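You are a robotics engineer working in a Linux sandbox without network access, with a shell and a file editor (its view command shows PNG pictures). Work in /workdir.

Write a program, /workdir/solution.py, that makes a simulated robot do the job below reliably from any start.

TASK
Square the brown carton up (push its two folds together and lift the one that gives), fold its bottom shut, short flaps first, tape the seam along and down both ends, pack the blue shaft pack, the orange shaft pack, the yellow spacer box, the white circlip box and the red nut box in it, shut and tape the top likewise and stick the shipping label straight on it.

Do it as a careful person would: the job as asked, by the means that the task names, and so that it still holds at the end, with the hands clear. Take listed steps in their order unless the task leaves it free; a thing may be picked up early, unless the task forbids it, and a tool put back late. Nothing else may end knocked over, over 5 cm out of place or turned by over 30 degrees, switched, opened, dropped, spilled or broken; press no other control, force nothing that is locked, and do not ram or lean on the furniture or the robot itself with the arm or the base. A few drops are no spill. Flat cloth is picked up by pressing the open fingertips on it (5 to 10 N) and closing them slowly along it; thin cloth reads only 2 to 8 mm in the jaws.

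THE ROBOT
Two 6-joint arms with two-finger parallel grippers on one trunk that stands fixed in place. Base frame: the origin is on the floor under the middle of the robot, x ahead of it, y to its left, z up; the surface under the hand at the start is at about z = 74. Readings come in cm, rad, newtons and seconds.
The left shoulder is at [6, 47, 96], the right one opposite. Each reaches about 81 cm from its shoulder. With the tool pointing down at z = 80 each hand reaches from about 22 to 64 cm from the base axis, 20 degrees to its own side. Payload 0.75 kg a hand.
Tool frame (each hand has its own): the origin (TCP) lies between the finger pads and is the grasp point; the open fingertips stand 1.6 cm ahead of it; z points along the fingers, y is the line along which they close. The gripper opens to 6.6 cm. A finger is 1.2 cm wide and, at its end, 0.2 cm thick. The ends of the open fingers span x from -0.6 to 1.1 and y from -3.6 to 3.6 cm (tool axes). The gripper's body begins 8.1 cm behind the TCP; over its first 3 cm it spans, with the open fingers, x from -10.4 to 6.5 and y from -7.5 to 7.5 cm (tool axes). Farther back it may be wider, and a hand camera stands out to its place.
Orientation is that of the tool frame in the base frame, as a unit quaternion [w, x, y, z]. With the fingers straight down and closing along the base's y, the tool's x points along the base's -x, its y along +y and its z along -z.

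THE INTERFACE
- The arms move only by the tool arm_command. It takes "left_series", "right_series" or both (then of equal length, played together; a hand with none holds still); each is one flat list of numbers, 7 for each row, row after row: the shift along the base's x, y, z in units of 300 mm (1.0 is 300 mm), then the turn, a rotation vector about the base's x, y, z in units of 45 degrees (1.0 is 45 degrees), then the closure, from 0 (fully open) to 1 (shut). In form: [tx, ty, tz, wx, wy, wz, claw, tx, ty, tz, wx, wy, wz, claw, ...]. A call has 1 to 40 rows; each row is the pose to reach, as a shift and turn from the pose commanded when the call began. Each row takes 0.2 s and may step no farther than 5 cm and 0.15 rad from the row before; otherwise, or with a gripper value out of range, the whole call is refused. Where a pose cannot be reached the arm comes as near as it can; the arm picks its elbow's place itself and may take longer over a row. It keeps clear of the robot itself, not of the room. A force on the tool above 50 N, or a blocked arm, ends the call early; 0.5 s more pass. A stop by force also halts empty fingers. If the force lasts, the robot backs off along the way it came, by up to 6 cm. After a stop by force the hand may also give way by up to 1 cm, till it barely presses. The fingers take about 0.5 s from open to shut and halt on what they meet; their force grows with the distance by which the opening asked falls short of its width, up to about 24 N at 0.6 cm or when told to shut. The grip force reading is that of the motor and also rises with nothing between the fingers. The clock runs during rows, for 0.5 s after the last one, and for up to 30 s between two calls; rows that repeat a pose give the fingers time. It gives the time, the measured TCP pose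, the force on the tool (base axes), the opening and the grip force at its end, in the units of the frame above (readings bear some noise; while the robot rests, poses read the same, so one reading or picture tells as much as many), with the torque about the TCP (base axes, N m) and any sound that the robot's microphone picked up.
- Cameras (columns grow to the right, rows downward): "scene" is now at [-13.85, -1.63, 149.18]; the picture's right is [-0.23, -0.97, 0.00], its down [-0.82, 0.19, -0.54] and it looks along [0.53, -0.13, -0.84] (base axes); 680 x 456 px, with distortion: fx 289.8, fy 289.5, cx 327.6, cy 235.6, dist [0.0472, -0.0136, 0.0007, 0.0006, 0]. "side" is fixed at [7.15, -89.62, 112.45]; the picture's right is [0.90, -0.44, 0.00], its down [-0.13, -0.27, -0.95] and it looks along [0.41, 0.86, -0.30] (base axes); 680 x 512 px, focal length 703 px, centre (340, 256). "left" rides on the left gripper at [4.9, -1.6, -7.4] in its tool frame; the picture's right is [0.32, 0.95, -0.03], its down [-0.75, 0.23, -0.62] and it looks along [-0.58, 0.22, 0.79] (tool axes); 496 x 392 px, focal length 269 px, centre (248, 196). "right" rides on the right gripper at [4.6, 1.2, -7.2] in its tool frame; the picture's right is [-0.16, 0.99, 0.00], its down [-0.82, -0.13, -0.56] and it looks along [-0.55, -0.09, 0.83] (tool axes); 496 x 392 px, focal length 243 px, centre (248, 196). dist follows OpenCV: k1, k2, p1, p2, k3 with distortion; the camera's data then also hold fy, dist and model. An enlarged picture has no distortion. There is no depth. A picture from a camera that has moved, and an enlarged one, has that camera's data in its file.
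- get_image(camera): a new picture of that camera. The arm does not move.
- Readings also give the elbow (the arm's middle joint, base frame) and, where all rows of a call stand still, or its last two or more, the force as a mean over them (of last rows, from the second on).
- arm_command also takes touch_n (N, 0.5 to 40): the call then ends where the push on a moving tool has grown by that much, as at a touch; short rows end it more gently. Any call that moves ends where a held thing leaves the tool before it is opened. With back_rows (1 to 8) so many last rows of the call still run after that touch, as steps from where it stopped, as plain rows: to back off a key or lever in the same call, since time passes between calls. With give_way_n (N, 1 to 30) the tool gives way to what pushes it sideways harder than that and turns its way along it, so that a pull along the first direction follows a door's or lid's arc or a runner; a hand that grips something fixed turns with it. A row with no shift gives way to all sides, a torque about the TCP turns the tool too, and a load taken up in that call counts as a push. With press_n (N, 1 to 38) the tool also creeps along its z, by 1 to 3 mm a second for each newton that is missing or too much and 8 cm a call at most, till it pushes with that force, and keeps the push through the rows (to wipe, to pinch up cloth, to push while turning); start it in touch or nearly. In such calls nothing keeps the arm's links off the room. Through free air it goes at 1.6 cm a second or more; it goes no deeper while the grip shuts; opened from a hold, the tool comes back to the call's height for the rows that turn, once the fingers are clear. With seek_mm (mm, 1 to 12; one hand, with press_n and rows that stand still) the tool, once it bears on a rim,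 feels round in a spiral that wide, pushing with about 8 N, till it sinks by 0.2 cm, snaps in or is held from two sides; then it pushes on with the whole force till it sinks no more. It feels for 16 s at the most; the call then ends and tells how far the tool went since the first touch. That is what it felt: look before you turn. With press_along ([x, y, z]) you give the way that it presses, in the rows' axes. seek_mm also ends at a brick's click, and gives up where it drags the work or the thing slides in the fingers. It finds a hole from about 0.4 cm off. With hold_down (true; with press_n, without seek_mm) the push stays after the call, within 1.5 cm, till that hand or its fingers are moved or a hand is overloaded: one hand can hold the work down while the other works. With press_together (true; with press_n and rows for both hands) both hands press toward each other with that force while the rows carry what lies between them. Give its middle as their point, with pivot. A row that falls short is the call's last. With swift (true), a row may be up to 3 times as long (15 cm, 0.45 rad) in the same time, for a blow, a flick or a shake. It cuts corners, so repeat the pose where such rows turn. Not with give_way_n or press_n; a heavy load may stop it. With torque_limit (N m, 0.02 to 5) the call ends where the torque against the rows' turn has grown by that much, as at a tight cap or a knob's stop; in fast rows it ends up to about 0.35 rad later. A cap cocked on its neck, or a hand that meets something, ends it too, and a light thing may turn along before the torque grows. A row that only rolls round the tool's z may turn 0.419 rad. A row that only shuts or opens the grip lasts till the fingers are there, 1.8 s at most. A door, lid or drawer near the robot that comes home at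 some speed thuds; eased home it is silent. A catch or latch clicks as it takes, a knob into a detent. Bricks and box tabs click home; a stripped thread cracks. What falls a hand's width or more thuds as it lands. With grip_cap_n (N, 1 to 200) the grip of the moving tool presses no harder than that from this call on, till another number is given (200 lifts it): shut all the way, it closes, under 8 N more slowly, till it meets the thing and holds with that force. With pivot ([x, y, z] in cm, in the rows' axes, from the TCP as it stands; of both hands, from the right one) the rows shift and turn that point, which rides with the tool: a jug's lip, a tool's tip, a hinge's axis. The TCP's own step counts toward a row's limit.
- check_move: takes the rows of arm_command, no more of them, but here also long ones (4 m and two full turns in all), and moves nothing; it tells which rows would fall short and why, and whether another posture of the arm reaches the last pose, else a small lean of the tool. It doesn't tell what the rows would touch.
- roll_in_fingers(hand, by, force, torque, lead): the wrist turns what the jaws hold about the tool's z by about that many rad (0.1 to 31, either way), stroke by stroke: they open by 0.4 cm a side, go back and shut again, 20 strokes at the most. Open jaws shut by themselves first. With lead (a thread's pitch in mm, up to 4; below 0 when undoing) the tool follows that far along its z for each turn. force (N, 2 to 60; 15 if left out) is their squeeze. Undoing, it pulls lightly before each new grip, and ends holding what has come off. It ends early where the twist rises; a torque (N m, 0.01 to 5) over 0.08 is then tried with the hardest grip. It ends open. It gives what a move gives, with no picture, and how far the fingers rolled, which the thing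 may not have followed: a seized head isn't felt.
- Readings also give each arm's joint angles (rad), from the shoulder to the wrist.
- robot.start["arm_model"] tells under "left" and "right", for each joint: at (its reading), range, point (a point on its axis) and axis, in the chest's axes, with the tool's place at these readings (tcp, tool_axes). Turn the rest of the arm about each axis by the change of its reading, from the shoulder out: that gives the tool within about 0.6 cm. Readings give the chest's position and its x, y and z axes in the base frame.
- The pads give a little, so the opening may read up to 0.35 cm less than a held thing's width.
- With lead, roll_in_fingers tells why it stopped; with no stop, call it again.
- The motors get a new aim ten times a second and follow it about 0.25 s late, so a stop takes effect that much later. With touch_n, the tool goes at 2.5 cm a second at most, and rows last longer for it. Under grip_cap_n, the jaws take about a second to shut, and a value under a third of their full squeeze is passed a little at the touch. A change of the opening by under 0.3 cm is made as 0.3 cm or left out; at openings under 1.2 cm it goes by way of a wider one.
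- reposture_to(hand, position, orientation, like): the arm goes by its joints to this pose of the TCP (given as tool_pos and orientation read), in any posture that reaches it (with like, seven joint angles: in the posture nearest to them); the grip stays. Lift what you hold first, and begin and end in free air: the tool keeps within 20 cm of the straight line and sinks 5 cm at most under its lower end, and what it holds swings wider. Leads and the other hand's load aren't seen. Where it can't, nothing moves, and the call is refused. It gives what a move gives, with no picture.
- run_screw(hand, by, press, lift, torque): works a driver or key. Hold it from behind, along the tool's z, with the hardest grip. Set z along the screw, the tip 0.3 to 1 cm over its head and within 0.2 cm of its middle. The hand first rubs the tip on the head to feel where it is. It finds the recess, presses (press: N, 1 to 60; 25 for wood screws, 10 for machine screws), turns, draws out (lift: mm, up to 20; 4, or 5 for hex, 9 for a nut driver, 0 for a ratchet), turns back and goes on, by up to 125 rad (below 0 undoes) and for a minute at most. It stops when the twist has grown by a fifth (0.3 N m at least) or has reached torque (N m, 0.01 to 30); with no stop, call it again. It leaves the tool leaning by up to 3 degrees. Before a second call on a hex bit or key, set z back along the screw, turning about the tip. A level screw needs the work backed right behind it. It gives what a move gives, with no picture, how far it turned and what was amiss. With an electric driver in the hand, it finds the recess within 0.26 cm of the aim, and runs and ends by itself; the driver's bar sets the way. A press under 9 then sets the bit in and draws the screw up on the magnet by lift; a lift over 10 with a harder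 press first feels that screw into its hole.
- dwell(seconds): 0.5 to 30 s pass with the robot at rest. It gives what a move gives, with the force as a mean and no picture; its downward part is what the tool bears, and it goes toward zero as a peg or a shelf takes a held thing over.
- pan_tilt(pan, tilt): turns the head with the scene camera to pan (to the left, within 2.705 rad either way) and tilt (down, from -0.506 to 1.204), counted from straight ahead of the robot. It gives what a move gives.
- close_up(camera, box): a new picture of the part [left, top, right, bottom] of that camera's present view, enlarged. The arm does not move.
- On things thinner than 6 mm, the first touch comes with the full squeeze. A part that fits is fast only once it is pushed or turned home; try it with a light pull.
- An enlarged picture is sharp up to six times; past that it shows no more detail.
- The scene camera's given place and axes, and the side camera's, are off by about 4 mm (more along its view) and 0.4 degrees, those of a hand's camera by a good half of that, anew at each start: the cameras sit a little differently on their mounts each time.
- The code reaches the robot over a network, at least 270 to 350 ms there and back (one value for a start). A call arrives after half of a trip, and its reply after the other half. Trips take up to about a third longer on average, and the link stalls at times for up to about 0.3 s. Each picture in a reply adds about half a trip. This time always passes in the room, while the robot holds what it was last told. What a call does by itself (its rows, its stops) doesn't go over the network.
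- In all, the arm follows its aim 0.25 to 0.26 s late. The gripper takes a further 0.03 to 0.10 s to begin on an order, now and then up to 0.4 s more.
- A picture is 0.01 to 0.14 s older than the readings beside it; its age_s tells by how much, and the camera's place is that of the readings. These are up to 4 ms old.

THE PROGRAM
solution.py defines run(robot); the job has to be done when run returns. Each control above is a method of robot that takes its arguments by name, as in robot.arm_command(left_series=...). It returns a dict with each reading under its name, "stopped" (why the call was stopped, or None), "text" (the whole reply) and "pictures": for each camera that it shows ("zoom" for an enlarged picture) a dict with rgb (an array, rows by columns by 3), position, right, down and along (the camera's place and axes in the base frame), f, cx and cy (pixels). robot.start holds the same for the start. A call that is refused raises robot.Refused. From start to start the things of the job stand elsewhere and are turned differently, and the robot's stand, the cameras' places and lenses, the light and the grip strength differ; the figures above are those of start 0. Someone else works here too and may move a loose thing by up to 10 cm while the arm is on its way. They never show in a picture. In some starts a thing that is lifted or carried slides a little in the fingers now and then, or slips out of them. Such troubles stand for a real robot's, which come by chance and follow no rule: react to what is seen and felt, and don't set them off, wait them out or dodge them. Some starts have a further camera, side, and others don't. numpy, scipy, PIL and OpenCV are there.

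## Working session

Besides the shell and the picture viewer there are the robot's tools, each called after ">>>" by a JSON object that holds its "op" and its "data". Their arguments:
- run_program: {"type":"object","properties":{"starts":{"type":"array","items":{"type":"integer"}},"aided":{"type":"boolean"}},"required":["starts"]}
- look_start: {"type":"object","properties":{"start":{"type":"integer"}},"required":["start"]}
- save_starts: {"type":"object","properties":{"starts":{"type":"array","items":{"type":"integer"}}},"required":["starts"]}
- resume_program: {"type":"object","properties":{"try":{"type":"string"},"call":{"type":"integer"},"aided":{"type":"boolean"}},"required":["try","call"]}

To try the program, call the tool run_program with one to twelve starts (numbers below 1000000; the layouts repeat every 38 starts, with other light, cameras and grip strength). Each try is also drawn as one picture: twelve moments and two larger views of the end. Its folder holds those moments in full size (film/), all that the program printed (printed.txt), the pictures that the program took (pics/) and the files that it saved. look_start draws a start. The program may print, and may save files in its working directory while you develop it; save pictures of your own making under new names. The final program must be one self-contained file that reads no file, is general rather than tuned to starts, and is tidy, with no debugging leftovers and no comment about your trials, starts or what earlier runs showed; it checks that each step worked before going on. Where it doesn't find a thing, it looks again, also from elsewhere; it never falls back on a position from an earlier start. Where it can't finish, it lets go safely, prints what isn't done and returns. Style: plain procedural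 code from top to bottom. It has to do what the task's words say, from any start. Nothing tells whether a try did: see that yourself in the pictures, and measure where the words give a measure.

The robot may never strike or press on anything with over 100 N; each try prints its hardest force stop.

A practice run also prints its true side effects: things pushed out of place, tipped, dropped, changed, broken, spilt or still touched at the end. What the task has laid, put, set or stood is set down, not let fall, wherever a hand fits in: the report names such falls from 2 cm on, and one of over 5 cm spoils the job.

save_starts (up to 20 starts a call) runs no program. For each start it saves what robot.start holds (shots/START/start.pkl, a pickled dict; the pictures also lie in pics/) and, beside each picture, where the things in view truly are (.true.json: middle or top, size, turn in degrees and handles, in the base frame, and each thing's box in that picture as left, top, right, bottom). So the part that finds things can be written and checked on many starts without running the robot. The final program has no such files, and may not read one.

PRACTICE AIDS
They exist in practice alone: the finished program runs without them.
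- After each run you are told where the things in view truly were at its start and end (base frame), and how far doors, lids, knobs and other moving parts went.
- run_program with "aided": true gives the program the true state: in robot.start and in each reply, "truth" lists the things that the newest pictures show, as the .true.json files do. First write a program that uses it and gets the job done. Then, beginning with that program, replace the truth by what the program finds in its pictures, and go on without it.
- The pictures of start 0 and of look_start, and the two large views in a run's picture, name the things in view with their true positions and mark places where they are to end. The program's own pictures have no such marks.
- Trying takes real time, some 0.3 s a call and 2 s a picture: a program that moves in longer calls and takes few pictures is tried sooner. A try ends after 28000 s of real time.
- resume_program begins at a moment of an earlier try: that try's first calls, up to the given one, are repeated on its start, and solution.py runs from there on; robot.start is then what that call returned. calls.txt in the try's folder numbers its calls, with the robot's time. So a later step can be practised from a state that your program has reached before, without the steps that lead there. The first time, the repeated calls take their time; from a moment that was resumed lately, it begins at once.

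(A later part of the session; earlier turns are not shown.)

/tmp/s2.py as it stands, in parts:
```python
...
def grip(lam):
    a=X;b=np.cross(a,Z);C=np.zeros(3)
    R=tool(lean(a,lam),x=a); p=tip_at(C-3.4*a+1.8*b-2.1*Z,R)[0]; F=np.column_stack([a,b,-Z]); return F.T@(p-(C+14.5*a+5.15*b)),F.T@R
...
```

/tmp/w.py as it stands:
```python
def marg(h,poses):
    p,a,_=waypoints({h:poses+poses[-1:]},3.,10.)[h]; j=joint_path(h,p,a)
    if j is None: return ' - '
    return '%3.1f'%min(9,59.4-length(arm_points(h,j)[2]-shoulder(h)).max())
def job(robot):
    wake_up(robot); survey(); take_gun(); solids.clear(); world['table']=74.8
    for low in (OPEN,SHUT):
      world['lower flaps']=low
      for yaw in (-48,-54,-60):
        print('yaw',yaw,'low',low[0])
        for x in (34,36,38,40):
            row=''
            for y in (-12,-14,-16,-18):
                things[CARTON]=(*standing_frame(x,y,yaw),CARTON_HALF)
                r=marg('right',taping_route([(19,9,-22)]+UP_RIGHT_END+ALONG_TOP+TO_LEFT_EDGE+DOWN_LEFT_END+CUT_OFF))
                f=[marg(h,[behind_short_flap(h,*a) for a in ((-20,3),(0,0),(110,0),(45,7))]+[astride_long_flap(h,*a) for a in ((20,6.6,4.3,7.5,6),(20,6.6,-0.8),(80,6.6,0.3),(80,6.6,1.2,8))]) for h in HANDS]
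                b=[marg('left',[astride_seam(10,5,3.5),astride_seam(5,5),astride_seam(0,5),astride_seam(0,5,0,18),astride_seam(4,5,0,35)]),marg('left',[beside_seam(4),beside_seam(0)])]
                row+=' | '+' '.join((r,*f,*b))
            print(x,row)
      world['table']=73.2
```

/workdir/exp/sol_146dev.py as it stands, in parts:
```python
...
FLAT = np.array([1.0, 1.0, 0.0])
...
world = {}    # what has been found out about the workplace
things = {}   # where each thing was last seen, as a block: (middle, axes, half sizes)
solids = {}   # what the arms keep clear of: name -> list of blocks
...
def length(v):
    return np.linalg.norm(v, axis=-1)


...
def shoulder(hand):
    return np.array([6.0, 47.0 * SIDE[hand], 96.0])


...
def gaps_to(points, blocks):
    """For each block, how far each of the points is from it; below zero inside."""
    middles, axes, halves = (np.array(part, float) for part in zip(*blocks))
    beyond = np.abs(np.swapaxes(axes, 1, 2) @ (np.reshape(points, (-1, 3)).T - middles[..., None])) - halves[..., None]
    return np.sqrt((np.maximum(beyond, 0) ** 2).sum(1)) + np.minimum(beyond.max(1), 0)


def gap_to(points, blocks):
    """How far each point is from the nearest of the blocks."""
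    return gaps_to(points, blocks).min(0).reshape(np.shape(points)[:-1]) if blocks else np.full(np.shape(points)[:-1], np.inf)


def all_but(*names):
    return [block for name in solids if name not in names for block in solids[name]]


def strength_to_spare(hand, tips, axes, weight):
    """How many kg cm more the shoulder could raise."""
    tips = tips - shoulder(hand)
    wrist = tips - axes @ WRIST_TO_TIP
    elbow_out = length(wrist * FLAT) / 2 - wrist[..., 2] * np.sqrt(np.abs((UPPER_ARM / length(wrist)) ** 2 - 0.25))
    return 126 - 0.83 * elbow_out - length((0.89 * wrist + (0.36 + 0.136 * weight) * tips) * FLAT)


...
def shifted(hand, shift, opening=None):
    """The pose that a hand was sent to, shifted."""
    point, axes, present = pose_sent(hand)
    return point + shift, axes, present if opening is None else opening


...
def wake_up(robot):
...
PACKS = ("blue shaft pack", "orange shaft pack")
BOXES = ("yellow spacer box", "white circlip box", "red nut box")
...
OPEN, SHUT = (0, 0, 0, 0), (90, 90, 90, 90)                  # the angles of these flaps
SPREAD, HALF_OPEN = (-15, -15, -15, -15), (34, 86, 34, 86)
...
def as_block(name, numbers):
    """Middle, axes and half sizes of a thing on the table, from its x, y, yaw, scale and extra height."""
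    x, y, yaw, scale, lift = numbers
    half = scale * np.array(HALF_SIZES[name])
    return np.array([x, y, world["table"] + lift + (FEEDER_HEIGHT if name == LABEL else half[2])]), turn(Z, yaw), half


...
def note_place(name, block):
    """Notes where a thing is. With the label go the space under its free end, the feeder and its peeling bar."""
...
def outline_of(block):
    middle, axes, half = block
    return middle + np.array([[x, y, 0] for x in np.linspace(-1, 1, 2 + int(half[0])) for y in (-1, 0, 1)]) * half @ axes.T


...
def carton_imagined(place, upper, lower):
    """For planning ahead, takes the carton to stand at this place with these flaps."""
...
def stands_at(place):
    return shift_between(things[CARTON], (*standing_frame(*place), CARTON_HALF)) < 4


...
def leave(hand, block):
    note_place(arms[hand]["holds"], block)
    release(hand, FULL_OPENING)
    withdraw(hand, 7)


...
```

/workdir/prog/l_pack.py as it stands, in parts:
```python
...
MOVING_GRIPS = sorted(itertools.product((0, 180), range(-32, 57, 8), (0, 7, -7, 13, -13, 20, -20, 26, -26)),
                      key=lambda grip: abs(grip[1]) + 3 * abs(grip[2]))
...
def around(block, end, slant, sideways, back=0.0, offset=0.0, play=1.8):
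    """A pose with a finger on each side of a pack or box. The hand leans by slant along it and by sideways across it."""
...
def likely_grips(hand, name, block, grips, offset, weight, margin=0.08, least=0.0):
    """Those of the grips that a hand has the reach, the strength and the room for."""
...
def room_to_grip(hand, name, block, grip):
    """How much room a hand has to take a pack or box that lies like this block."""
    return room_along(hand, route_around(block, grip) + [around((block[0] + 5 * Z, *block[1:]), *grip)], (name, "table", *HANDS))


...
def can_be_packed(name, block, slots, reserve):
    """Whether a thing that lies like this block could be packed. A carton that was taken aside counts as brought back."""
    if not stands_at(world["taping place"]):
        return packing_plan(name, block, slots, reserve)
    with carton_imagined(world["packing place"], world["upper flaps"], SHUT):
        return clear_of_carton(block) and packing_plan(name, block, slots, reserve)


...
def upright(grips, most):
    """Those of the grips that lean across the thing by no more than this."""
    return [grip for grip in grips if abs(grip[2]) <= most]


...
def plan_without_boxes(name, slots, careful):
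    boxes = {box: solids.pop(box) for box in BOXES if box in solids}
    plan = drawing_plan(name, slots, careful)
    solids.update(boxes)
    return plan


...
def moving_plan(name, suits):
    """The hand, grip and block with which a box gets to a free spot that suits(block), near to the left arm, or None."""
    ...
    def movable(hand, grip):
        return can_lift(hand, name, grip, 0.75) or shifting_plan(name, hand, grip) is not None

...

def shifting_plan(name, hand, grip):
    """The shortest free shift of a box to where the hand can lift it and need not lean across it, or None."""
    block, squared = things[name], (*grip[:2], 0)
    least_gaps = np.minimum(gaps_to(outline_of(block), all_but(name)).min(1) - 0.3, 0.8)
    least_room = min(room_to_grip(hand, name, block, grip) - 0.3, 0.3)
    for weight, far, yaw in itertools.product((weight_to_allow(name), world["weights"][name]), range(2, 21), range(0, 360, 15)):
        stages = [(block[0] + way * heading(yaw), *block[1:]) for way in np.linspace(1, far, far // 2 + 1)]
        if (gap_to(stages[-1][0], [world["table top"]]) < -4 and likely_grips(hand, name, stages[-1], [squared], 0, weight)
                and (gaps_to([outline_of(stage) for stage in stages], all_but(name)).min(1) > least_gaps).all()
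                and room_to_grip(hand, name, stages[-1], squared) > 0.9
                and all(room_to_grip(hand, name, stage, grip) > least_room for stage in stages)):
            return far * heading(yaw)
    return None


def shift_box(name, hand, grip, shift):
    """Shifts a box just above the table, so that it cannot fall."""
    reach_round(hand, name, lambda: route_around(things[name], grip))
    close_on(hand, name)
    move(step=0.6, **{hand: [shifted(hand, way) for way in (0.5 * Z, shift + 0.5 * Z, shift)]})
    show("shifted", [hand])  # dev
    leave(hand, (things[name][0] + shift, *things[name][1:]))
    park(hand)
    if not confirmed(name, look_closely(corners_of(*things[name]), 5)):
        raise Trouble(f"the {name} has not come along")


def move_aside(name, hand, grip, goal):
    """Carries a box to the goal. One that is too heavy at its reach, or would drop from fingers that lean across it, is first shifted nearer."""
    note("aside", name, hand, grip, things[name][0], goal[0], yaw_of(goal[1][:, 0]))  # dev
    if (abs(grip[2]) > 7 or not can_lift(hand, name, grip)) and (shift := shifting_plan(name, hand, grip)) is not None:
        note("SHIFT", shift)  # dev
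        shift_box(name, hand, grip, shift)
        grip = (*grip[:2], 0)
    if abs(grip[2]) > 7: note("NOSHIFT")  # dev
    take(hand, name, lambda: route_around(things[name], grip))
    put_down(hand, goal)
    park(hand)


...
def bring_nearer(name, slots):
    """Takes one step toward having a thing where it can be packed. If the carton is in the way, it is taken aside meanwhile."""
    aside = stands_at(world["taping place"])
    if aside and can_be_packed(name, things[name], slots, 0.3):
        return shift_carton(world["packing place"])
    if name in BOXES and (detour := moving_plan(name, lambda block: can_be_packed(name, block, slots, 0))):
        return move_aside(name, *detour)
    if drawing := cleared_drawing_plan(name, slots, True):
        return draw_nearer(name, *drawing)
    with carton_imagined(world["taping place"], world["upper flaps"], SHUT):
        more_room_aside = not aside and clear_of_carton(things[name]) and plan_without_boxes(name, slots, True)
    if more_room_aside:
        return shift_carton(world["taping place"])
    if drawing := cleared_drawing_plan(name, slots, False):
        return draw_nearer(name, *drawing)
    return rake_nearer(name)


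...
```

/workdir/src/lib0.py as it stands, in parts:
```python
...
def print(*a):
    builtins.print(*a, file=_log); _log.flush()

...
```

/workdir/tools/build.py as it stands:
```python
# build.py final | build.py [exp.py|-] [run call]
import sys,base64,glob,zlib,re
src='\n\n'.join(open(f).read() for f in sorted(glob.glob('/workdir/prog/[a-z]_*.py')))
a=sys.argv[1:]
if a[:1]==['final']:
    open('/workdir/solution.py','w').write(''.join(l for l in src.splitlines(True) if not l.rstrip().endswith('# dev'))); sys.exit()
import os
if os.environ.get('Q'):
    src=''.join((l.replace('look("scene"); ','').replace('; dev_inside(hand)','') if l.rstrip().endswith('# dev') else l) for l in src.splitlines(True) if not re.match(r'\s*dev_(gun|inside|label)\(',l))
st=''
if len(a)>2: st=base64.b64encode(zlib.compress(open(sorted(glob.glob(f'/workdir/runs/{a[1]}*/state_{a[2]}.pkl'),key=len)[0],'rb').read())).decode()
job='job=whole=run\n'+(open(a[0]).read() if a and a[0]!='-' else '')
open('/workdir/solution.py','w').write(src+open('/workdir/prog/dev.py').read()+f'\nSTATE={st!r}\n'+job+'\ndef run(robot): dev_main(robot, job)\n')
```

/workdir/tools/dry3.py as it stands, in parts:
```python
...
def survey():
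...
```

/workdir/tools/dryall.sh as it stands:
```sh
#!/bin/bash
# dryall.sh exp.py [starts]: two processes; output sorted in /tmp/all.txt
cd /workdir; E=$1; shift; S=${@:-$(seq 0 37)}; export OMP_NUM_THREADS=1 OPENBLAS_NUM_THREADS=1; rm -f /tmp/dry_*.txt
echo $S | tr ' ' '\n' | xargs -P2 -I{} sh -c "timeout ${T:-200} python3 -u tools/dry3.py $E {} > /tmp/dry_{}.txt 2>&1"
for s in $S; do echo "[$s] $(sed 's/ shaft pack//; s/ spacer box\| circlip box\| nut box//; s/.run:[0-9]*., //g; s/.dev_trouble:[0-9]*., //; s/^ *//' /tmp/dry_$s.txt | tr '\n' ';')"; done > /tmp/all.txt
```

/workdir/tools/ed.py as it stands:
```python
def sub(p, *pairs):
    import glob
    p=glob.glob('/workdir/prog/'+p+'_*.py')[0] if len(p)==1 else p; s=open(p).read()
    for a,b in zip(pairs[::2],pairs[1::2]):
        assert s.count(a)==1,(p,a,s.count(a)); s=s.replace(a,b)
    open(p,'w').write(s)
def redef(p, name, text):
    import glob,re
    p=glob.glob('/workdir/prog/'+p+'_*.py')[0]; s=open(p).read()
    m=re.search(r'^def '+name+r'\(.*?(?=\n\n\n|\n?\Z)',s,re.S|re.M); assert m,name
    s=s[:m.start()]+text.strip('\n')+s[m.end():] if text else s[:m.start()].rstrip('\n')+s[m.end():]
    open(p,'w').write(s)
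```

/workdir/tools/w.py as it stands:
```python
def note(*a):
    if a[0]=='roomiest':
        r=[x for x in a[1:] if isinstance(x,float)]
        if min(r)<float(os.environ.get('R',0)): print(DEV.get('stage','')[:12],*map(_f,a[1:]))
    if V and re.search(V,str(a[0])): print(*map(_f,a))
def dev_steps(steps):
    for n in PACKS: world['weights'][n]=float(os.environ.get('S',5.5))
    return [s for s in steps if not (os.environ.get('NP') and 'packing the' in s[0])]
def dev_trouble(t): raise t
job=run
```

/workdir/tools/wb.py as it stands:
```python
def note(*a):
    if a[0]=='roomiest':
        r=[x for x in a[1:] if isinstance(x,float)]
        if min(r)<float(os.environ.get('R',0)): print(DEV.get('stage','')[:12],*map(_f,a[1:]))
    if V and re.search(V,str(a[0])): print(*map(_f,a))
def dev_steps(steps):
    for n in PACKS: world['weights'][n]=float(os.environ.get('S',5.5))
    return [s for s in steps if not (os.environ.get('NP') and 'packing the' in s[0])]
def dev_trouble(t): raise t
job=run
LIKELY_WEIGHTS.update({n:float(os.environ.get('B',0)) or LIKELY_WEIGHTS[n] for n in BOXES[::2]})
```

```bash
cd /workdir && cat > exp/t.py <<'E'
def job(robot):
    wake_up(robot); survey(); name=BOXES[2]; h='left'
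    note_place(BOXES[1],as_block(BOXES[1],[29.9,22.4,60,1,0])); b=things[name]
    for dy in (4,2,0,-2,-4,-6,-8):
        row=[]
        for dx in range(0,-15,-2):
            s=(b[0]+[dx,dy,0],*b[1:]); G=likely_grips(h,name,s,upright(MOVING_GRIPS,0),0,0,0.04,-1)
            best=max([(room_to_grip(h,name,s,g),g[1]) for g in G] or [(-9,0)])
            w=strength_to_spare(h,*around(s,0,best[1],0)[:2],0)/0.136/length((s[0]-shoulder(h))*FLAT)
            row.append('%4.1f/%4.1f@%2d w%.1f g%4.1f'%(max(room_to_grip(h,name,s,(0,32,0)),-9),*best,w,gaps_to(outline_of(s),all_but(name)).min()))
        print(dy,' | '.join(row))
E
timeout 500 python3 tools/dry3.py exp/t.py 11
```

```text
4 -2.4/-99.0@24 w2.6 g 0.3 | -2.4/-1.2@24 w3.0 g-1.2 | -2.4/-9.0@ 0 w2.2 g-1.8 | -3.7/-9.0@ 0 w2.6 g-1.8 | -4.2/-9.0@ 0 w3.1 g-1.8 | -4.1/-9.0@ 0 w3.5 g-1.8 | -3.8/-9.0@ 0 w4.0 g-1.6 | -2.9/-9.0@ 0 w4.5 g-0.8
2 -1.8/-9.0@ 0 w1.3 g 1.1 | -1.5/-1.1@24 w2.8 g-0.2 | -2.2/-9.0@ 0 w2.0 g-1.6 | -3.7/-9.0@ 0 w2.4 g-1.2 | -3.7/-9.0@ 0 w2.8 g-0.9 | -3.6/-9.0@ 0 w3.2 g-0.5 | -3.3/-9.0@ 0 w3.7 g-0.2 | -2.9/-9.0@ 0 w4.1 g 0.7
0 -0.1/-0.1@32 w2.5 g 2.2 | -1.2/-9.0@ 0 w1.4 g 0.2 | -2.1/-9.0@ 0 w1.8 g 0.4 | -2.4/-9.0@ 0 w2.2 g 0.6 | -2.2/-9.0@ 0 w2.5 g-0.2 | -2.0/-1.2@ 8 w3.4 g-0.6 | -2.0/-0.9@ 8 w3.8 g 1.2 | -1.9/-0.4@ 0 w3.8 g 2.2
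-2 -9.0/-0.6@40 w2.6 g 1.7 | -0.7/-0.7@32 w2.6 g 0.9 | -1.7/-1.2@24 w2.7 g 0.0 | -1.6/-9.0@ 0 w1.9 g-0.8 | -1.0/-0.3@16 w3.1 g-1.0 | -0.7/ 0.0@16 w3.5 g-1.0 | -0.3/ 0.7@ 8 w3.5 g 0.2 | -0.0/ 1.0@ 8 w3.9 g 2.0
-4 -9.0/-99.0@40 w2.3 g 1.5 | -9.0/-0.2@-32 w-0.5 g-0.5 | -0.6/-0.6@-32 w-0.2 g-0.8 | -1.3/-9.0@ 0 w1.7 g-1.0 | -0.8/-0.5@-16 w1.2 g-1.0 |  0.7/ 1.0@-16 w1.5 g-1.0 |  0.6/ 0.7@16 w3.6 g-0.3 |  0.3/ 0.4@ 8 w3.6 g 0.9
-6 -9.0/-99.0@48 w2.3 g 1.8 | -9.0/-0.1@40 w2.4 g-0.1 | -0.5/-0.5@32 w2.5 g-1.0 | -0.9/-1.3@56 w3.4 g-1.0 | -1.1/-1.0@24 w2.9 g-1.0 | -0.9/-0.6@-16 w1.3 g-1.0 | -0.7/-0.6@16 w3.2 g-1.0 | -0.7/-0.6@-8 w2.4 g 0.2
-8 -9.0/-9.0@ 0 w0.3 g 2.2 | -9.0/-0.2@56 w2.5 g 0.2 | -9.0/-0.4@56 w2.8 g-1.0 | -0.6/-0.6@32 w2.6 g-1.0 | -1.5/-9.0@ 0 w1.5 g-1.0 | -1.4/-1.3@-24 w0.6 g-1.0 | -0.7/-0.6@-16 w1.3 g-1.0 | -0.7/-0.6@-16 w1.6 g 0.2
11 ok 28 13 0.5
```

```bash
cd /workdir && cat > exp/t.py <<'E'
def job(robot):
    wake_up(robot); survey(); name=BOXES[2]; h='left'; b=things[name]
    for n in PACKS+BOXES[:2]: del solids[n]
    with carton_imagined(world["packing place"], SPREAD, SHUT):
      for g in ((0,32,0),(0,32,13),(0,40,13),(0,40,26)):
        print(g)
        for dy in (0,-1,-2,-4,-6,-8):
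            print('%3d'%dy,' '.join('%4.1f'%max(room_to_grip(h,name,(b[0]+[dx,dy,0],*b[1:]),g),-9) for dx in range(0,-21,-2)))
      print('weight liftable with room>0.5')
      for dy in (2,0,-2,-4,-6):
        row=[]
        for dx in range(0,-21,-2):
            s=(b[0]+[dx,dy,0],*b[1:]); G=[g for g in likely_grips(h,name,s,upright(MOVING_GRIPS,7),0,0) if room_to_grip(h,name,s,g)>0.5]
            row.append('%4.1f'%max([strength_to_spare(h,*around(s,*g)[:2],0)/0.136/length((s[0]-shoulder(h))*FLAT) for g in G]+[0]))
        print('%3d'%dy,' '.join(row))
E
timeout 500 python3 tools/dry3.py exp/t.py 11
```

```text
(0, 32, 0)
  0 -0.1 -1.2 -2.1 -2.4 -2.2 -2.0 -2.0 -1.9 -2.1 -2.4 -2.8
 -1 -9.0 -1.0 -2.0 -2.0 -1.9 -1.7 -1.5 -1.7 -2.7 -2.8 -3.5
 -2 -9.0 -0.7 -1.7 -1.4 -1.0 -1.5 -1.5 -1.7 -3.2 -3.3 -3.3
 -4 -9.0 -9.0  0.2  0.5 -0.6 -1.5 -2.1 -3.0 -3.3 -3.0 -2.8
 -6 -9.0 -9.0 -0.2 -0.2 -0.6 -1.5 -2.3 -3.3 -3.3 -3.0 -2.8
 -8 -9.0 -9.0 -9.0 -1.3 -1.4 -1.5 -2.3 -3.3 -3.3 -3.0 -2.8
(0, 32, 13)
  0 -0.3 -0.9 -1.8 -1.5 -1.2 -1.8 -2.2 -2.3 -2.8 -3.1 -3.0
 -1 -9.0 -0.5 -0.9 -0.6 -1.2 -2.3 -3.1 -2.9 -3.5 -3.1 -2.1
 -2 -9.0  0.0  0.1 -0.1 -1.2 -2.4 -3.4 -2.9 -3.5 -3.1 -2.1
 -4 -9.0 -9.0 -1.1 -1.2 -1.2 -2.4 -3.4 -2.9 -3.5 -3.1 -2.1
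 -6 -9.0 -9.0 -9.0 -1.8 -1.3 -2.4 -3.4 -2.9 -3.5 -3.1 -2.1
 -8 -9.0 -9.0 -9.0 -9.0 -1.7 -2.4 -3.4 -2.9 -3.5 -3.1 -2.1
(0, 40, 13)
  0 -0.4 -1.4 -2.1 -1.8 -1.4 -2.4 -3.5 -3.5 -3.5 -3.5 -3.5
 -1 -0.2 -1.3 -1.1 -1.2 -1.6 -2.4 -3.0 -3.0 -3.2 -3.2 -3.2
 -2  0.1 -0.7 -0.5 -1.6 -2.4 -2.8 -3.1 -3.2 -3.0 -2.4 -2.9
 -4 -9.0 -1.2 -1.6 -1.9 -3.1 -3.3 -3.4 -3.2 -3.0 -2.4 -2.9
 -6 -9.0 -9.0 -2.9 -2.4 -3.1 -3.3 -3.4 -3.2 -3.0 -2.4 -2.9
 -8 -9.0 -9.0 -9.0 -2.8 -3.1 -3.3 -3.4 -3.2 -3.0 -2.4 -2.9
(0, 40, 26)
  0 -0.8 -1.2 -2.5 -3.2 -3.1 -3.3 -3.5 -3.3 -2.4 -2.8 -2.4
 -1 -1.6 -2.1 -2.5 -3.2 -3.1 -3.3 -3.5 -3.3 -2.4 -2.8 -2.4
 -2 -2.2 -2.9 -2.5 -3.2 -3.1 -3.3 -3.5 -3.3 -2.4 -2.8 -2.3
 -4 -9.0 -3.9 -3.3 -3.2 -3.1 -3.3 -3.5 -3.3 -2.4 -2.8 -2.1
 -6 -9.0 -9.0 -3.6 -3.2 -3.1 -3.3 -3.5 -3.3 -2.4 -2.8 -2.1
 -8 -9.0 -9.0 -9.0 -3.2 -3.1 -3.3 -3.5 -3.3 -2.4 -2.8 -2.1
weight liftable with room>0.5
  2  0.0  0.0  0.0  0.0  0.0  0.0  0.0  0.0  0.0  0.0  0.0
  0  0.0  0.0  0.0  0.0  0.0  0.0  0.0  0.0  0.0  0.0  0.0
 -2  0.0  0.0  0.0  0.0  0.0  3.4  3.5  0.0  4.0  0.0  0.0
 -4  0.0  0.0  0.0  3.1  3.2  3.6  3.6  3.6  0.0  0.0  0.0
 -6  0.0  0.0  0.0  0.0  3.0  3.3  0.0  3.3  0.0  0.0  0.0
11 ok 28 13 0.7
```

```bash
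cd /workdir && python3 - <<'E'
exec(open('/workdir/tools/ed.py').read())
redef('l','shifting_plan','''def shifting_plan(name, hand, grip):
    """The shifts along the shortest free way of a box to where the hand can lift it and need not lean across it, or None."""
    block, squared = things[name], (*grip[:2], 0)
    least_gaps = np.minimum(gaps_to(outline_of(block), all_but(name)).min(1) - 0.3, 0.8)
    least_room = min(room_to_grip(hand, name, block, grip) - 0.3, 0.3)
    queue, seen = [(0, [(0, 0, 0)])], set()
    while queue:
        far, shifts = heapq.heappop(queue)
        if shifts[-1] in seen or far > 30:
            continue
        seen.add(shifts[-1])
        stage = (block[0] + shifts[-1], *block[1:])
        if ((far and gap_to(stage[0], [world["table top"]]) > -4) or (gaps_to(outline_of(stage), all_but(name)).min(1) < least_gaps).any()
                or room_to_grip(hand, name, stage, grip) < least_room):
            continue
        if far > 1.5 and likely_grips(hand, name, stage, [squared], 0, world["weights"][name]) and room_to_grip(hand, name, stage, squared) > 0.9:
            return np.array(shifts)
        for step in itertools.product((-1, 0, 1), (-1, 0, 1), [0]):
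            heapq.heappush(queue, (far + np.hypot(*step[:2]), shifts + [tuple(np.add(shifts[-1], step))]))
    return None
''')
sub('l','def shift_box(name, hand, grip, shift):','def shift_box(name, hand, grip, shifts):',
'''[shifted(hand, way) for way in (0.5 * Z, shift + 0.5 * Z, shift)]''','''[shifted(hand, shift) for shift in (*(shifts + 0.5 * Z), shifts[-1])]''',
'(shift := shifting_plan(name, hand, grip))','(shifts := shifting_plan(name, hand, grip))',
'note("SHIFT", shift)','note("SHIFT", shifts[-1], len(shifts))','shift_box(name, hand, grip, shift)\n        grip','shift_box(name, hand, grip, shifts)\n        grip',
'''    aside = stands_at(world["taping place"])
''','''    def detour():
        return name in BOXES and moving_plan(name, lambda block: can_be_packed(name, block, slots, 0))

    aside = stands_at(world["taping place"])
''','''    if name in BOXES and (detour := moving_plan(name, lambda block: can_be_packed(name, block, slots, 0))):
        return move_aside(name, *detour)''','''    if moving := detour():
        return move_aside(name, *moving)''',
'and plan_without_boxes(name, slots, True)\n    if more_room','and (detour() or plan_without_boxes(name, slots, True))\n    if more_room')
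E
python3 tools/build.py - ; for b in 3.9 5.5; do (B=$b V='aside|SHIFT|draw|rake|plan|CARTON' OMP_NUM_THREADS=1 timeout 250 python3 -u tools/dry3.py tools/wb.py 11 | cut -c1-170 > /tmp/o$b.txt) & done; wait; cat /tmp/o3.9.txt /tmp/o5.5.txt
```

```text
aside white circlip box left (0 16 0) [49.7  10.   75.68] [29.   22.   75.68] 60.00
aside yellow spacer box left (0 0 0) [35.9  28.7  75.68] [31.   32.   75.68] 90.00
aside white circlip box left (0 0 0) [29.   22.   75.68] [30.   23.   75.68] 90.00
draw blue shaft pack right 10.82 ppR (0 12 0)
plan blue shaft pack (right (0 0 13) (0 -2.50 -4.50) 0)
draw orange shaft pack right 10.82 pppppp (180 12 0)
plan orange shaft pack (right (180 8 -7) (0 2.50 -4.50) 8)
plan yellow spacer box (left (0 32 0) (8.80 0 -1.70) 32)
plan white circlip box (left (0 -8 0) (-8.20 0 -1.70) -8)
CARTON [ 37.5 -17.  -52.5]
aside red nut box left (0 32 0) [65.8  12.   75.68] [31.   32.   75.68] 90.00
SHIFT [-11  -5   0] 13
aside white circlip box left (0 16 0) [49.7  10.   75.68] [29.   22.   75.68] 60.00
aside yellow spacer box left (0 0 0) [35.9  28.7  75.68] [31.   32.   75.68] 90.00
aside white circlip box left (0 0 0) [29.   22.   75.68] [30.   23.   75.68] 90.00
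draw blue shaft pack right 10.82 ppR (0 12 0)
plan blue shaft pack (right (0 0 13) (0 -2.50 -4.50) 0)
draw orange shaft pack right 10.82 pppppp (180 12 0)
plan orange shaft pack (right (180 8 -7) (0 2.50 -4.50) 8)
plan yellow spacer box (left (0 32 0) (8.80 0 -1.70) 32)
plan white circlip box (left (0 -8 0) (-8.20 0 -1.70) -8)
CARTON [ 37.5 -17.  -52.5]
aside red nut box left (0 32 0) [65.8  12.   75.68] [31.   32.   75.68] 90.00
SHIFT [-17  -3   0] 19Traceback (most recent call last):
  File "/workdir/tools/dry3.py", line 45, in <module>
    try: job(Rb()); print(s,'ok',round(Rb.t),DEV['n'],round(time.time()-t0,1))
         ~~~^^^^^^
  File "/workdir/prog/n_run.py", line 56, in run
    steps[0][1]()
    ~~~~~~~~~~~^^
  File "/workdir/prog/l_pack.py", line 494, in pack
    bring_nearer(name, slots)
    ~~~~~~~~~~~~^^^^^^^^^^^^^
  File "/workdir/prog/l_pack.py", line 414, in bring_nearer
    return move_aside(name, *moving)
  File "/workdir/prog/l_pack.py", line 361, in move_aside
    shift_box(name, hand, grip, shifts)
    ~~~~~~~~~^^^^^^^^^^^^^^^^^^^^^^^^^^
  File "/workdir/prog/l_pack.py", line 350, in shift_box
    leave(hand, (things[name][0] + shift, *things[name][1:]))
                                   ^^^^^
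NameError: name 'shift' is not defined. Did you mean: 'shifts'?
Traceback (most recent call last):
  File "/workdir/tools/dry3.py", line 45, in <module>
    try: job(Rb()); print(s,'ok',round(Rb.t),DEV['n'],round(time.time()-t0,1))
         ~~~^^^^^^
  File "/workdir/prog/n_run.py", line 56, in run
    steps[0][1]()
    ~~~~~~~~~~~^^
  File "/workdir/prog/l_pack.py", line 494, in pack
    bring_nearer(name, slots)
    ~~~~~~~~~~~~^^^^^^^^^^^^^
  File "/workdir/prog/l_pack.py", line 414, in bring_nearer
    return move_aside(name, *moving)
  File "/workdir/prog/l_pack.py", line 361, in move_aside
    shift_box(name, hand, grip, shifts)
    ~~~~~~~~~^^^^^^^^^^^^^^^^^^^^^^^^^^
  File "/workdir/prog/l_pack.py", line 350, in shift_box
    leave(hand, (things[name][0] + shift, *things[name][1:]))
                                   ^^^^^
NameError: name 'shift' is not defined. Did you mean: 'shifts'?
```

```bash
cd /workdir && python3 - <<'E'
exec(open('/workdir/tools/ed.py').read())
sub('l','leave(hand, (things[name][0] + shift, *things[name][1:]))','leave(hand, (things[name][0] + shifts[-1], *things[name][1:]))')
E
python3 tools/build.py - ; B=5 V='SHIFT|rake|CARTON|NOSHIFT' T=250 timeout 560 tools/dryall.sh tools/wb.py 11 24 36 4 31 37 10 27 30 32 33 34; cut -c1-300 /tmp/all.txt
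```

```text
[11] CARTON [ 37.5 -17.  -52.5];SHIFT [-15  -3   0] 17;CARTON [ 33.21  -1.07 -90.  ];11 ok 1440 550 18.5;
[24] SHIFT [-5  5  0] 6;squaring the 1.56 (25 40) -1.70 25 -99.00 0 inf;24 ok 1344 502 15.1;
[36] SHIFT [-4  3  0] 5;36 ok 1270 465 15.1;
[4] 4 ok 1333 495 14.5;
[31] 31 ok 1216 446 11.9;
[37] SHIFT [-2  2  0] 3;squaring the 0.41 (36 40) 1.74 33 -99.00 0 inf;squaring the 1.63 (30 20) 2.05 33 -0.23 2 inf;squaring the 1.23 (36 40) 0.56 25 -99.00 0 inf;squaring the 1.64 (25 0) 6.16 33 -0.12 8 inf;standing it  right -0.26 (49 4);37 ok 1284 468 12.6;
[10] SHIFT [-2  0  0] 3;squaring the 0.89 (36 40) -1.50 25 -99.00 0 inf;squaring the 2.16 (20 20) -0.74 25 1.23 0 inf;squaring the 1.96 (30 40) 1.89 25 -99.00 0 inf;squaring the 1.75 (36 40) -0.35 25 -99.00 0 inf;10 ok 1256 467 11.8;
[27] 27 ok 1212 439 11.4;
[30] 30 ok 1191 438 10.7;
[32] squaring the 5.64 (20 0) -0.32 25 1.97 4 inf;32 ok 1276 472 11.7;
[33] 33 ok 1312 495 13.3;
[34] turning it o left -0.07 (0 17);34 ok 1238 447 11.2;
```

```bash
cd /workdir && V='SHIFT|rake|NOSHIFT' R=-0.6 T=250 timeout 575 tools/dryall.sh tools/w.py; sed 's/[0-9]* ok [0-9]* [0-9]*/ok/' /tmp/all.txt | cut -c1-200 | tr '\n' ' '
```

```text
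[0] ok 11.7; [1] ok 14.2; [2] ok 12.7; [3] ok 12.4; [4] ok 13.3; [5] ok 11.7; [6] SHIFT [-2  1  0] 3;ok 13.4; [7] ok 13.3; [8] NOSHIFT;ok 13.2; [9] ok 10.9; [10] squaring the 0.89 (36 40) -1.50 25 -99.00 0 inf;squaring the 2.16 (20 20) -0.74 25 1.23 0 inf;squaring the 1.96 (30 40) 1.89 25 -99.00 0 inf;squaring the 1.75 (36 40) -0.35 25 -99.00 0 inf;ok 11. [11] ok 13.2; [12] ok 12.2; [13] ok 14.2; [14] ok 10.9; [15] ok 15.2; [16] ok 11.6; [17] ok 13.8; [18] ok 14.8; [19] squaring the -99.00 (20 0) 2.78 33 -99.00 0 inf;squaring the 2.14 (30 40) 2.49 33 -1.32 0 inf;ok 11.2; [20] ok 13.4; [21] ok 10.9; [22] ok 21.9; [23] ok 12.0; [24] squaring the 1.56 (25 40) -1.70 25 -99.00 0 inf;ok 12.0; [25] ok 12.1; [26] SHIFT [-3  0  0] 4;ok 14.5; [27] ok 11.6; [28] NOSHIFT;ok 12.9; [29] ok 10.8; [30] ok 10.8; [31] ok 11.1; [32] ok 12.0; [33] ok 14.0; [34] ok 11.3; [35] ok 11.1; [36] ok 12.2; [37] squaring the 0.41 (36 40) 1.74 33 -99.00 0 inf;squaring the 1.23 (36 40) 0.56 25 -99.00 0 inf;ok 11.8; 
```

```bash
cd /workdir && ls prog && wc -l prog/*.py && cat tools/build.py && cat tools/pick.py && ls runs | tail -20
```

```text
a_core.py
b_look.py
c_outline.py
d_things.py
dev.py
e_calibrate.py
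f_square.py
g_carry.py
h_shut.py
i_take.py
j_tape.py
k_flip.py
l_pack.py
m_label.py
n_run.py
   616 prog/a_core.py
    54 prog/b_look.py
   122 prog/c_outline.py
   215 prog/d_things.py
    93 prog/dev.py
   191 prog/e_calibrate.py
   239 prog/f_square.py
   147 prog/g_carry.py
   173 prog/h_shut.py
   181 prog/i_take.py
   208 prog/j_tape.py
    48 prog/k_flip.py
   495 prog/l_pack.py
   108 prog/m_label.py
    65 prog/n_run.py
  2955 total
# build.py final | build.py [exp.py|-] [run call]
import sys,base64,glob,zlib,re
src='\n\n'.join(open(f).read() for f in sorted(glob.glob('/workdir/prog/[a-z]_*.py')))
a=sys.argv[1:]
if a[:1]==['final']:
    open('/workdir/solution.py','w').write(''.join(l for l in src.splitlines(True) if not l.rstrip().endswith('# dev'))); sys.exit()
import os
if os.environ.get('Q'):
    src=''.join((l.replace('look("scene"); ','').replace('; dev_inside(hand)','') if l.rstrip().endswith('# dev') else l) for l in src.splitlines(True) if not re.match(r'\s*dev_(gun|inside|label)\(',l))
st=''
if len(a)>2: st=base64.b64encode(zlib.compress(open(sorted(glob.glob(f'/workdir/runs/{a[1]}*/state_{a[2]}.pkl'),key=len)[0],'rb').read())).decode()
job='job=whole=run\n'+(open(a[0]).read() if a and a[0]!='-' else '')
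open('/workdir/solution.py','w').write(src+open('/workdir/prog/dev.py').read()+f'\nSTATE={st!r}\n'+job+'\ndef run(robot): dev_main(robot, job)\n')
import sys,random
random.seed(int(sys.argv[1])); print([38*random.randrange(100,26000)+int(l) for l in sys.argv[2:]])
142_start271828
143_start271828
144_start31415
145_start215
146_start169824
146_start177920
146_start201755
146_start215
146_start271828
146_start31415
146_start39
146_start412385
146_start705751
146_start779919
146_start84941
146_start965818
147_start201755
148_start201755
149_start201755
dry26.pkl
```

```bash
cd /workdir && diff -r prog_146 prog | head -300
```

```text
diff -r prog_146/h_shut.py prog/h_shut.py
105c105,111
<     """Draws a hand out toward the carton's end. A finger that has caught in the card comes free when it is rolled."""
---
>     """Draws a hand out toward the carton's end.
> 
>     A finger that has caught in the card stays behind or takes the carton along. It comes free when it is rolled.
>     """
>     def route(roll):
>         return [astride_long_flap(hand, roll, opening, up, back) for up, back in ((0.35, 0), (opening / 8.5, 0), (0.75, 2.5), (1.2, 8))]
> 
107,111c113,119
<         route = [astride_long_flap(hand, roll, opening, up, back) for up, back in ((0.35, 0), (opening / 8.5, 0), (0.75, 2.5), (1.2, 8))]
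<         move(step=0.4, swing=4, hold=1, push={hand: 0 * Z}, **{hand: route[:1]})
<         move(step=1, **{hand: route[1:3]})
<         show("leaving", [hand])  # dev
<         if length(pose_now(hand)[0] - pose_sent(hand)[0]) < 1.2:
---
>         move(step=0.4, swing=4, hold=1, push={hand: 0 * Z}, **{hand: route(roll)[:1]})
>         move(step=1, **{hand: route(roll)[1:3]})
>         with contextlib.suppress(Trouble):
>             see_standing(world["upper flaps"], (45, 88, 68, 90), (68, 88, 68, 90))
>         behind = abs((pose_now(hand)[0] - route(roll)[2][0]) @ things[CARTON][1][:, 0])
>         show("leaving", [hand]); note("behind", hand, behind)  # dev
>         if behind < 1.2:
114c122
<     move(step=1, **{hand: route[3:]})
---
>     move(step=1, **{hand: route(roll)[3:]})
diff -r prog_146/l_pack.py prog/l_pack.py
284a285,289
> def can_lift(hand, name, grip, share=1.0):
>     """Whether a hand has the strength to lift a box where it lies, if it weighs this share of what is reckoned."""
>     return strength_to_spare(hand, *around(things[name], *grip)[:2], share * world["weights"][name]) > 0
> 
> 
293a299,302
>     @functools.cache
>     def movable(hand, grip):
>         return can_lift(hand, name, grip, 0.75) or shifting_plan(name, hand, grip) is not None
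> 
302c311
<         for grip in (grip for grip, room in rooms[hand].items() if room > least):
---
>         for grip in (grip for grip, room in rooms[hand].items() if room > least and movable(hand, grip)):
314c323
<     """The shortest free shift of a box to where the hand need not lean across it, or None."""
---
>     """The shifts along the shortest free way of a box to where the hand can lift it and need not lean across it, or None."""
318,324c327,340
<     for far, yaw in itertools.product(range(2, 21), range(0, 360, 15)):
<         stages = [(block[0] + way * heading(yaw), *block[1:]) for way in np.linspace(1, far, far // 2 + 1)]
<         if (gap_to(stages[-1][0], [world["table top"]]) < -4 and likely_grips(hand, name, stages[-1], [squared], 0, world["weights"][name])
<                 and (gaps_to([outline_of(stage) for stage in stages], all_but(name)).min(1) > least_gaps).all()
<                 and room_to_grip(hand, name, stages[-1], squared) > 0.9
<                 and all(room_to_grip(hand, name, stage, grip) > least_room for stage in stages)):
<             return far * heading(yaw)
---
>     queue, seen = [(0, [(0, 0, 0)])], set()
>     while queue:
>         far, shifts = heapq.heappop(queue)
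>         if shifts[-1] in seen or far > 30:
>             continue
>         seen.add(shifts[-1])
>         stage = (block[0] + shifts[-1], *block[1:])
>         if ((far and gap_to(stage[0], [world["table top"]]) > -4) or (gaps_to(outline_of(stage), all_but(name)).min(1) < least_gaps).any()
>                 or room_to_grip(hand, name, stage, grip) < least_room):
>             continue
>         if far > 1.5 and likely_grips(hand, name, stage, [squared], 0, world["weights"][name]) and room_to_grip(hand, name, stage, squared) > 0.9:
>             return np.array(shifts)
>         for step in itertools.product((-1, 0, 1), (-1, 0, 1), [0]):
>             heapq.heappush(queue, (far + np.hypot(*step[:2]), shifts + [tuple(np.add(shifts[-1], step))]))
328c344
< def shift_box(name, hand, grip, shift):
---
> def shift_box(name, hand, grip, shifts):
332c348
<     move(step=0.6, **{hand: [shifted(hand, way) for way in (0.5 * Z, shift + 0.5 * Z, shift)]})
---
>     move(step=0.6, **{hand: [shifted(hand, shift) for shift in (*(shifts + 0.5 * Z), shifts[-1])]})
334c350
<     leave(hand, (things[name][0] + shift, *things[name][1:]))
---
>     leave(hand, (things[name][0] + shifts[-1], *things[name][1:]))
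341c357
<     """Carries a box to the goal. From fingers that lean across it, it drops easily; these only shift it to where it can be gripped squarely."""
---
>     """Carries a box to the goal. One that is too heavy at its reach, or would drop from fingers that lean across it, is first shifted nearer."""
343,345c359,361
<     if abs(grip[2]) > 7 and (shift := shifting_plan(name, hand, grip)) is not None:
<         note("SHIFT", shift)  # dev
<         shift_box(name, hand, grip, shift)
---
>     if (abs(grip[2]) > 7 or not can_lift(hand, name, grip)) and (shifts := shifting_plan(name, hand, grip)) is not None:
>         note("SHIFT", shifts[-1], len(shifts))  # dev
>         shift_box(name, hand, grip, shifts)
390a407,409
>     def detour():
>         return name in BOXES and moving_plan(name, lambda block: can_be_packed(name, block, slots, 0))
> 
394,395c413,414
<     if name in BOXES and (detour := moving_plan(name, lambda block: can_be_packed(name, block, slots, 0))):
<         return move_aside(name, *detour)
---
>     if moving := detour():
>         return move_aside(name, *moving)
399c418
<         more_room_aside = not aside and clear_of_carton(things[name]) and plan_without_boxes(name, slots, True)
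---
>         more_room_aside = not aside and clear_of_carton(things[name]) and (detour() or plan_without_boxes(name, slots, True))
```

```bash
cd /workdir && cat exp/go.py && Q=1 python3 tools/build.py exp/go.py && python3 -c "import ast;ast.parse(open('solution.py').read())" && python3 tools/pick.py 777 6 26 24 36 13 2 9 16 && python3 -c "print(201755%38, 84941%38)"
```

```text
def job(robot):
    DEV['allow']=DEV.get('troubles',0)+6
    whole(robot)
[289338, 558968, 558662, 462800, 720417, 339760, 422341, 673300]
13 11
```

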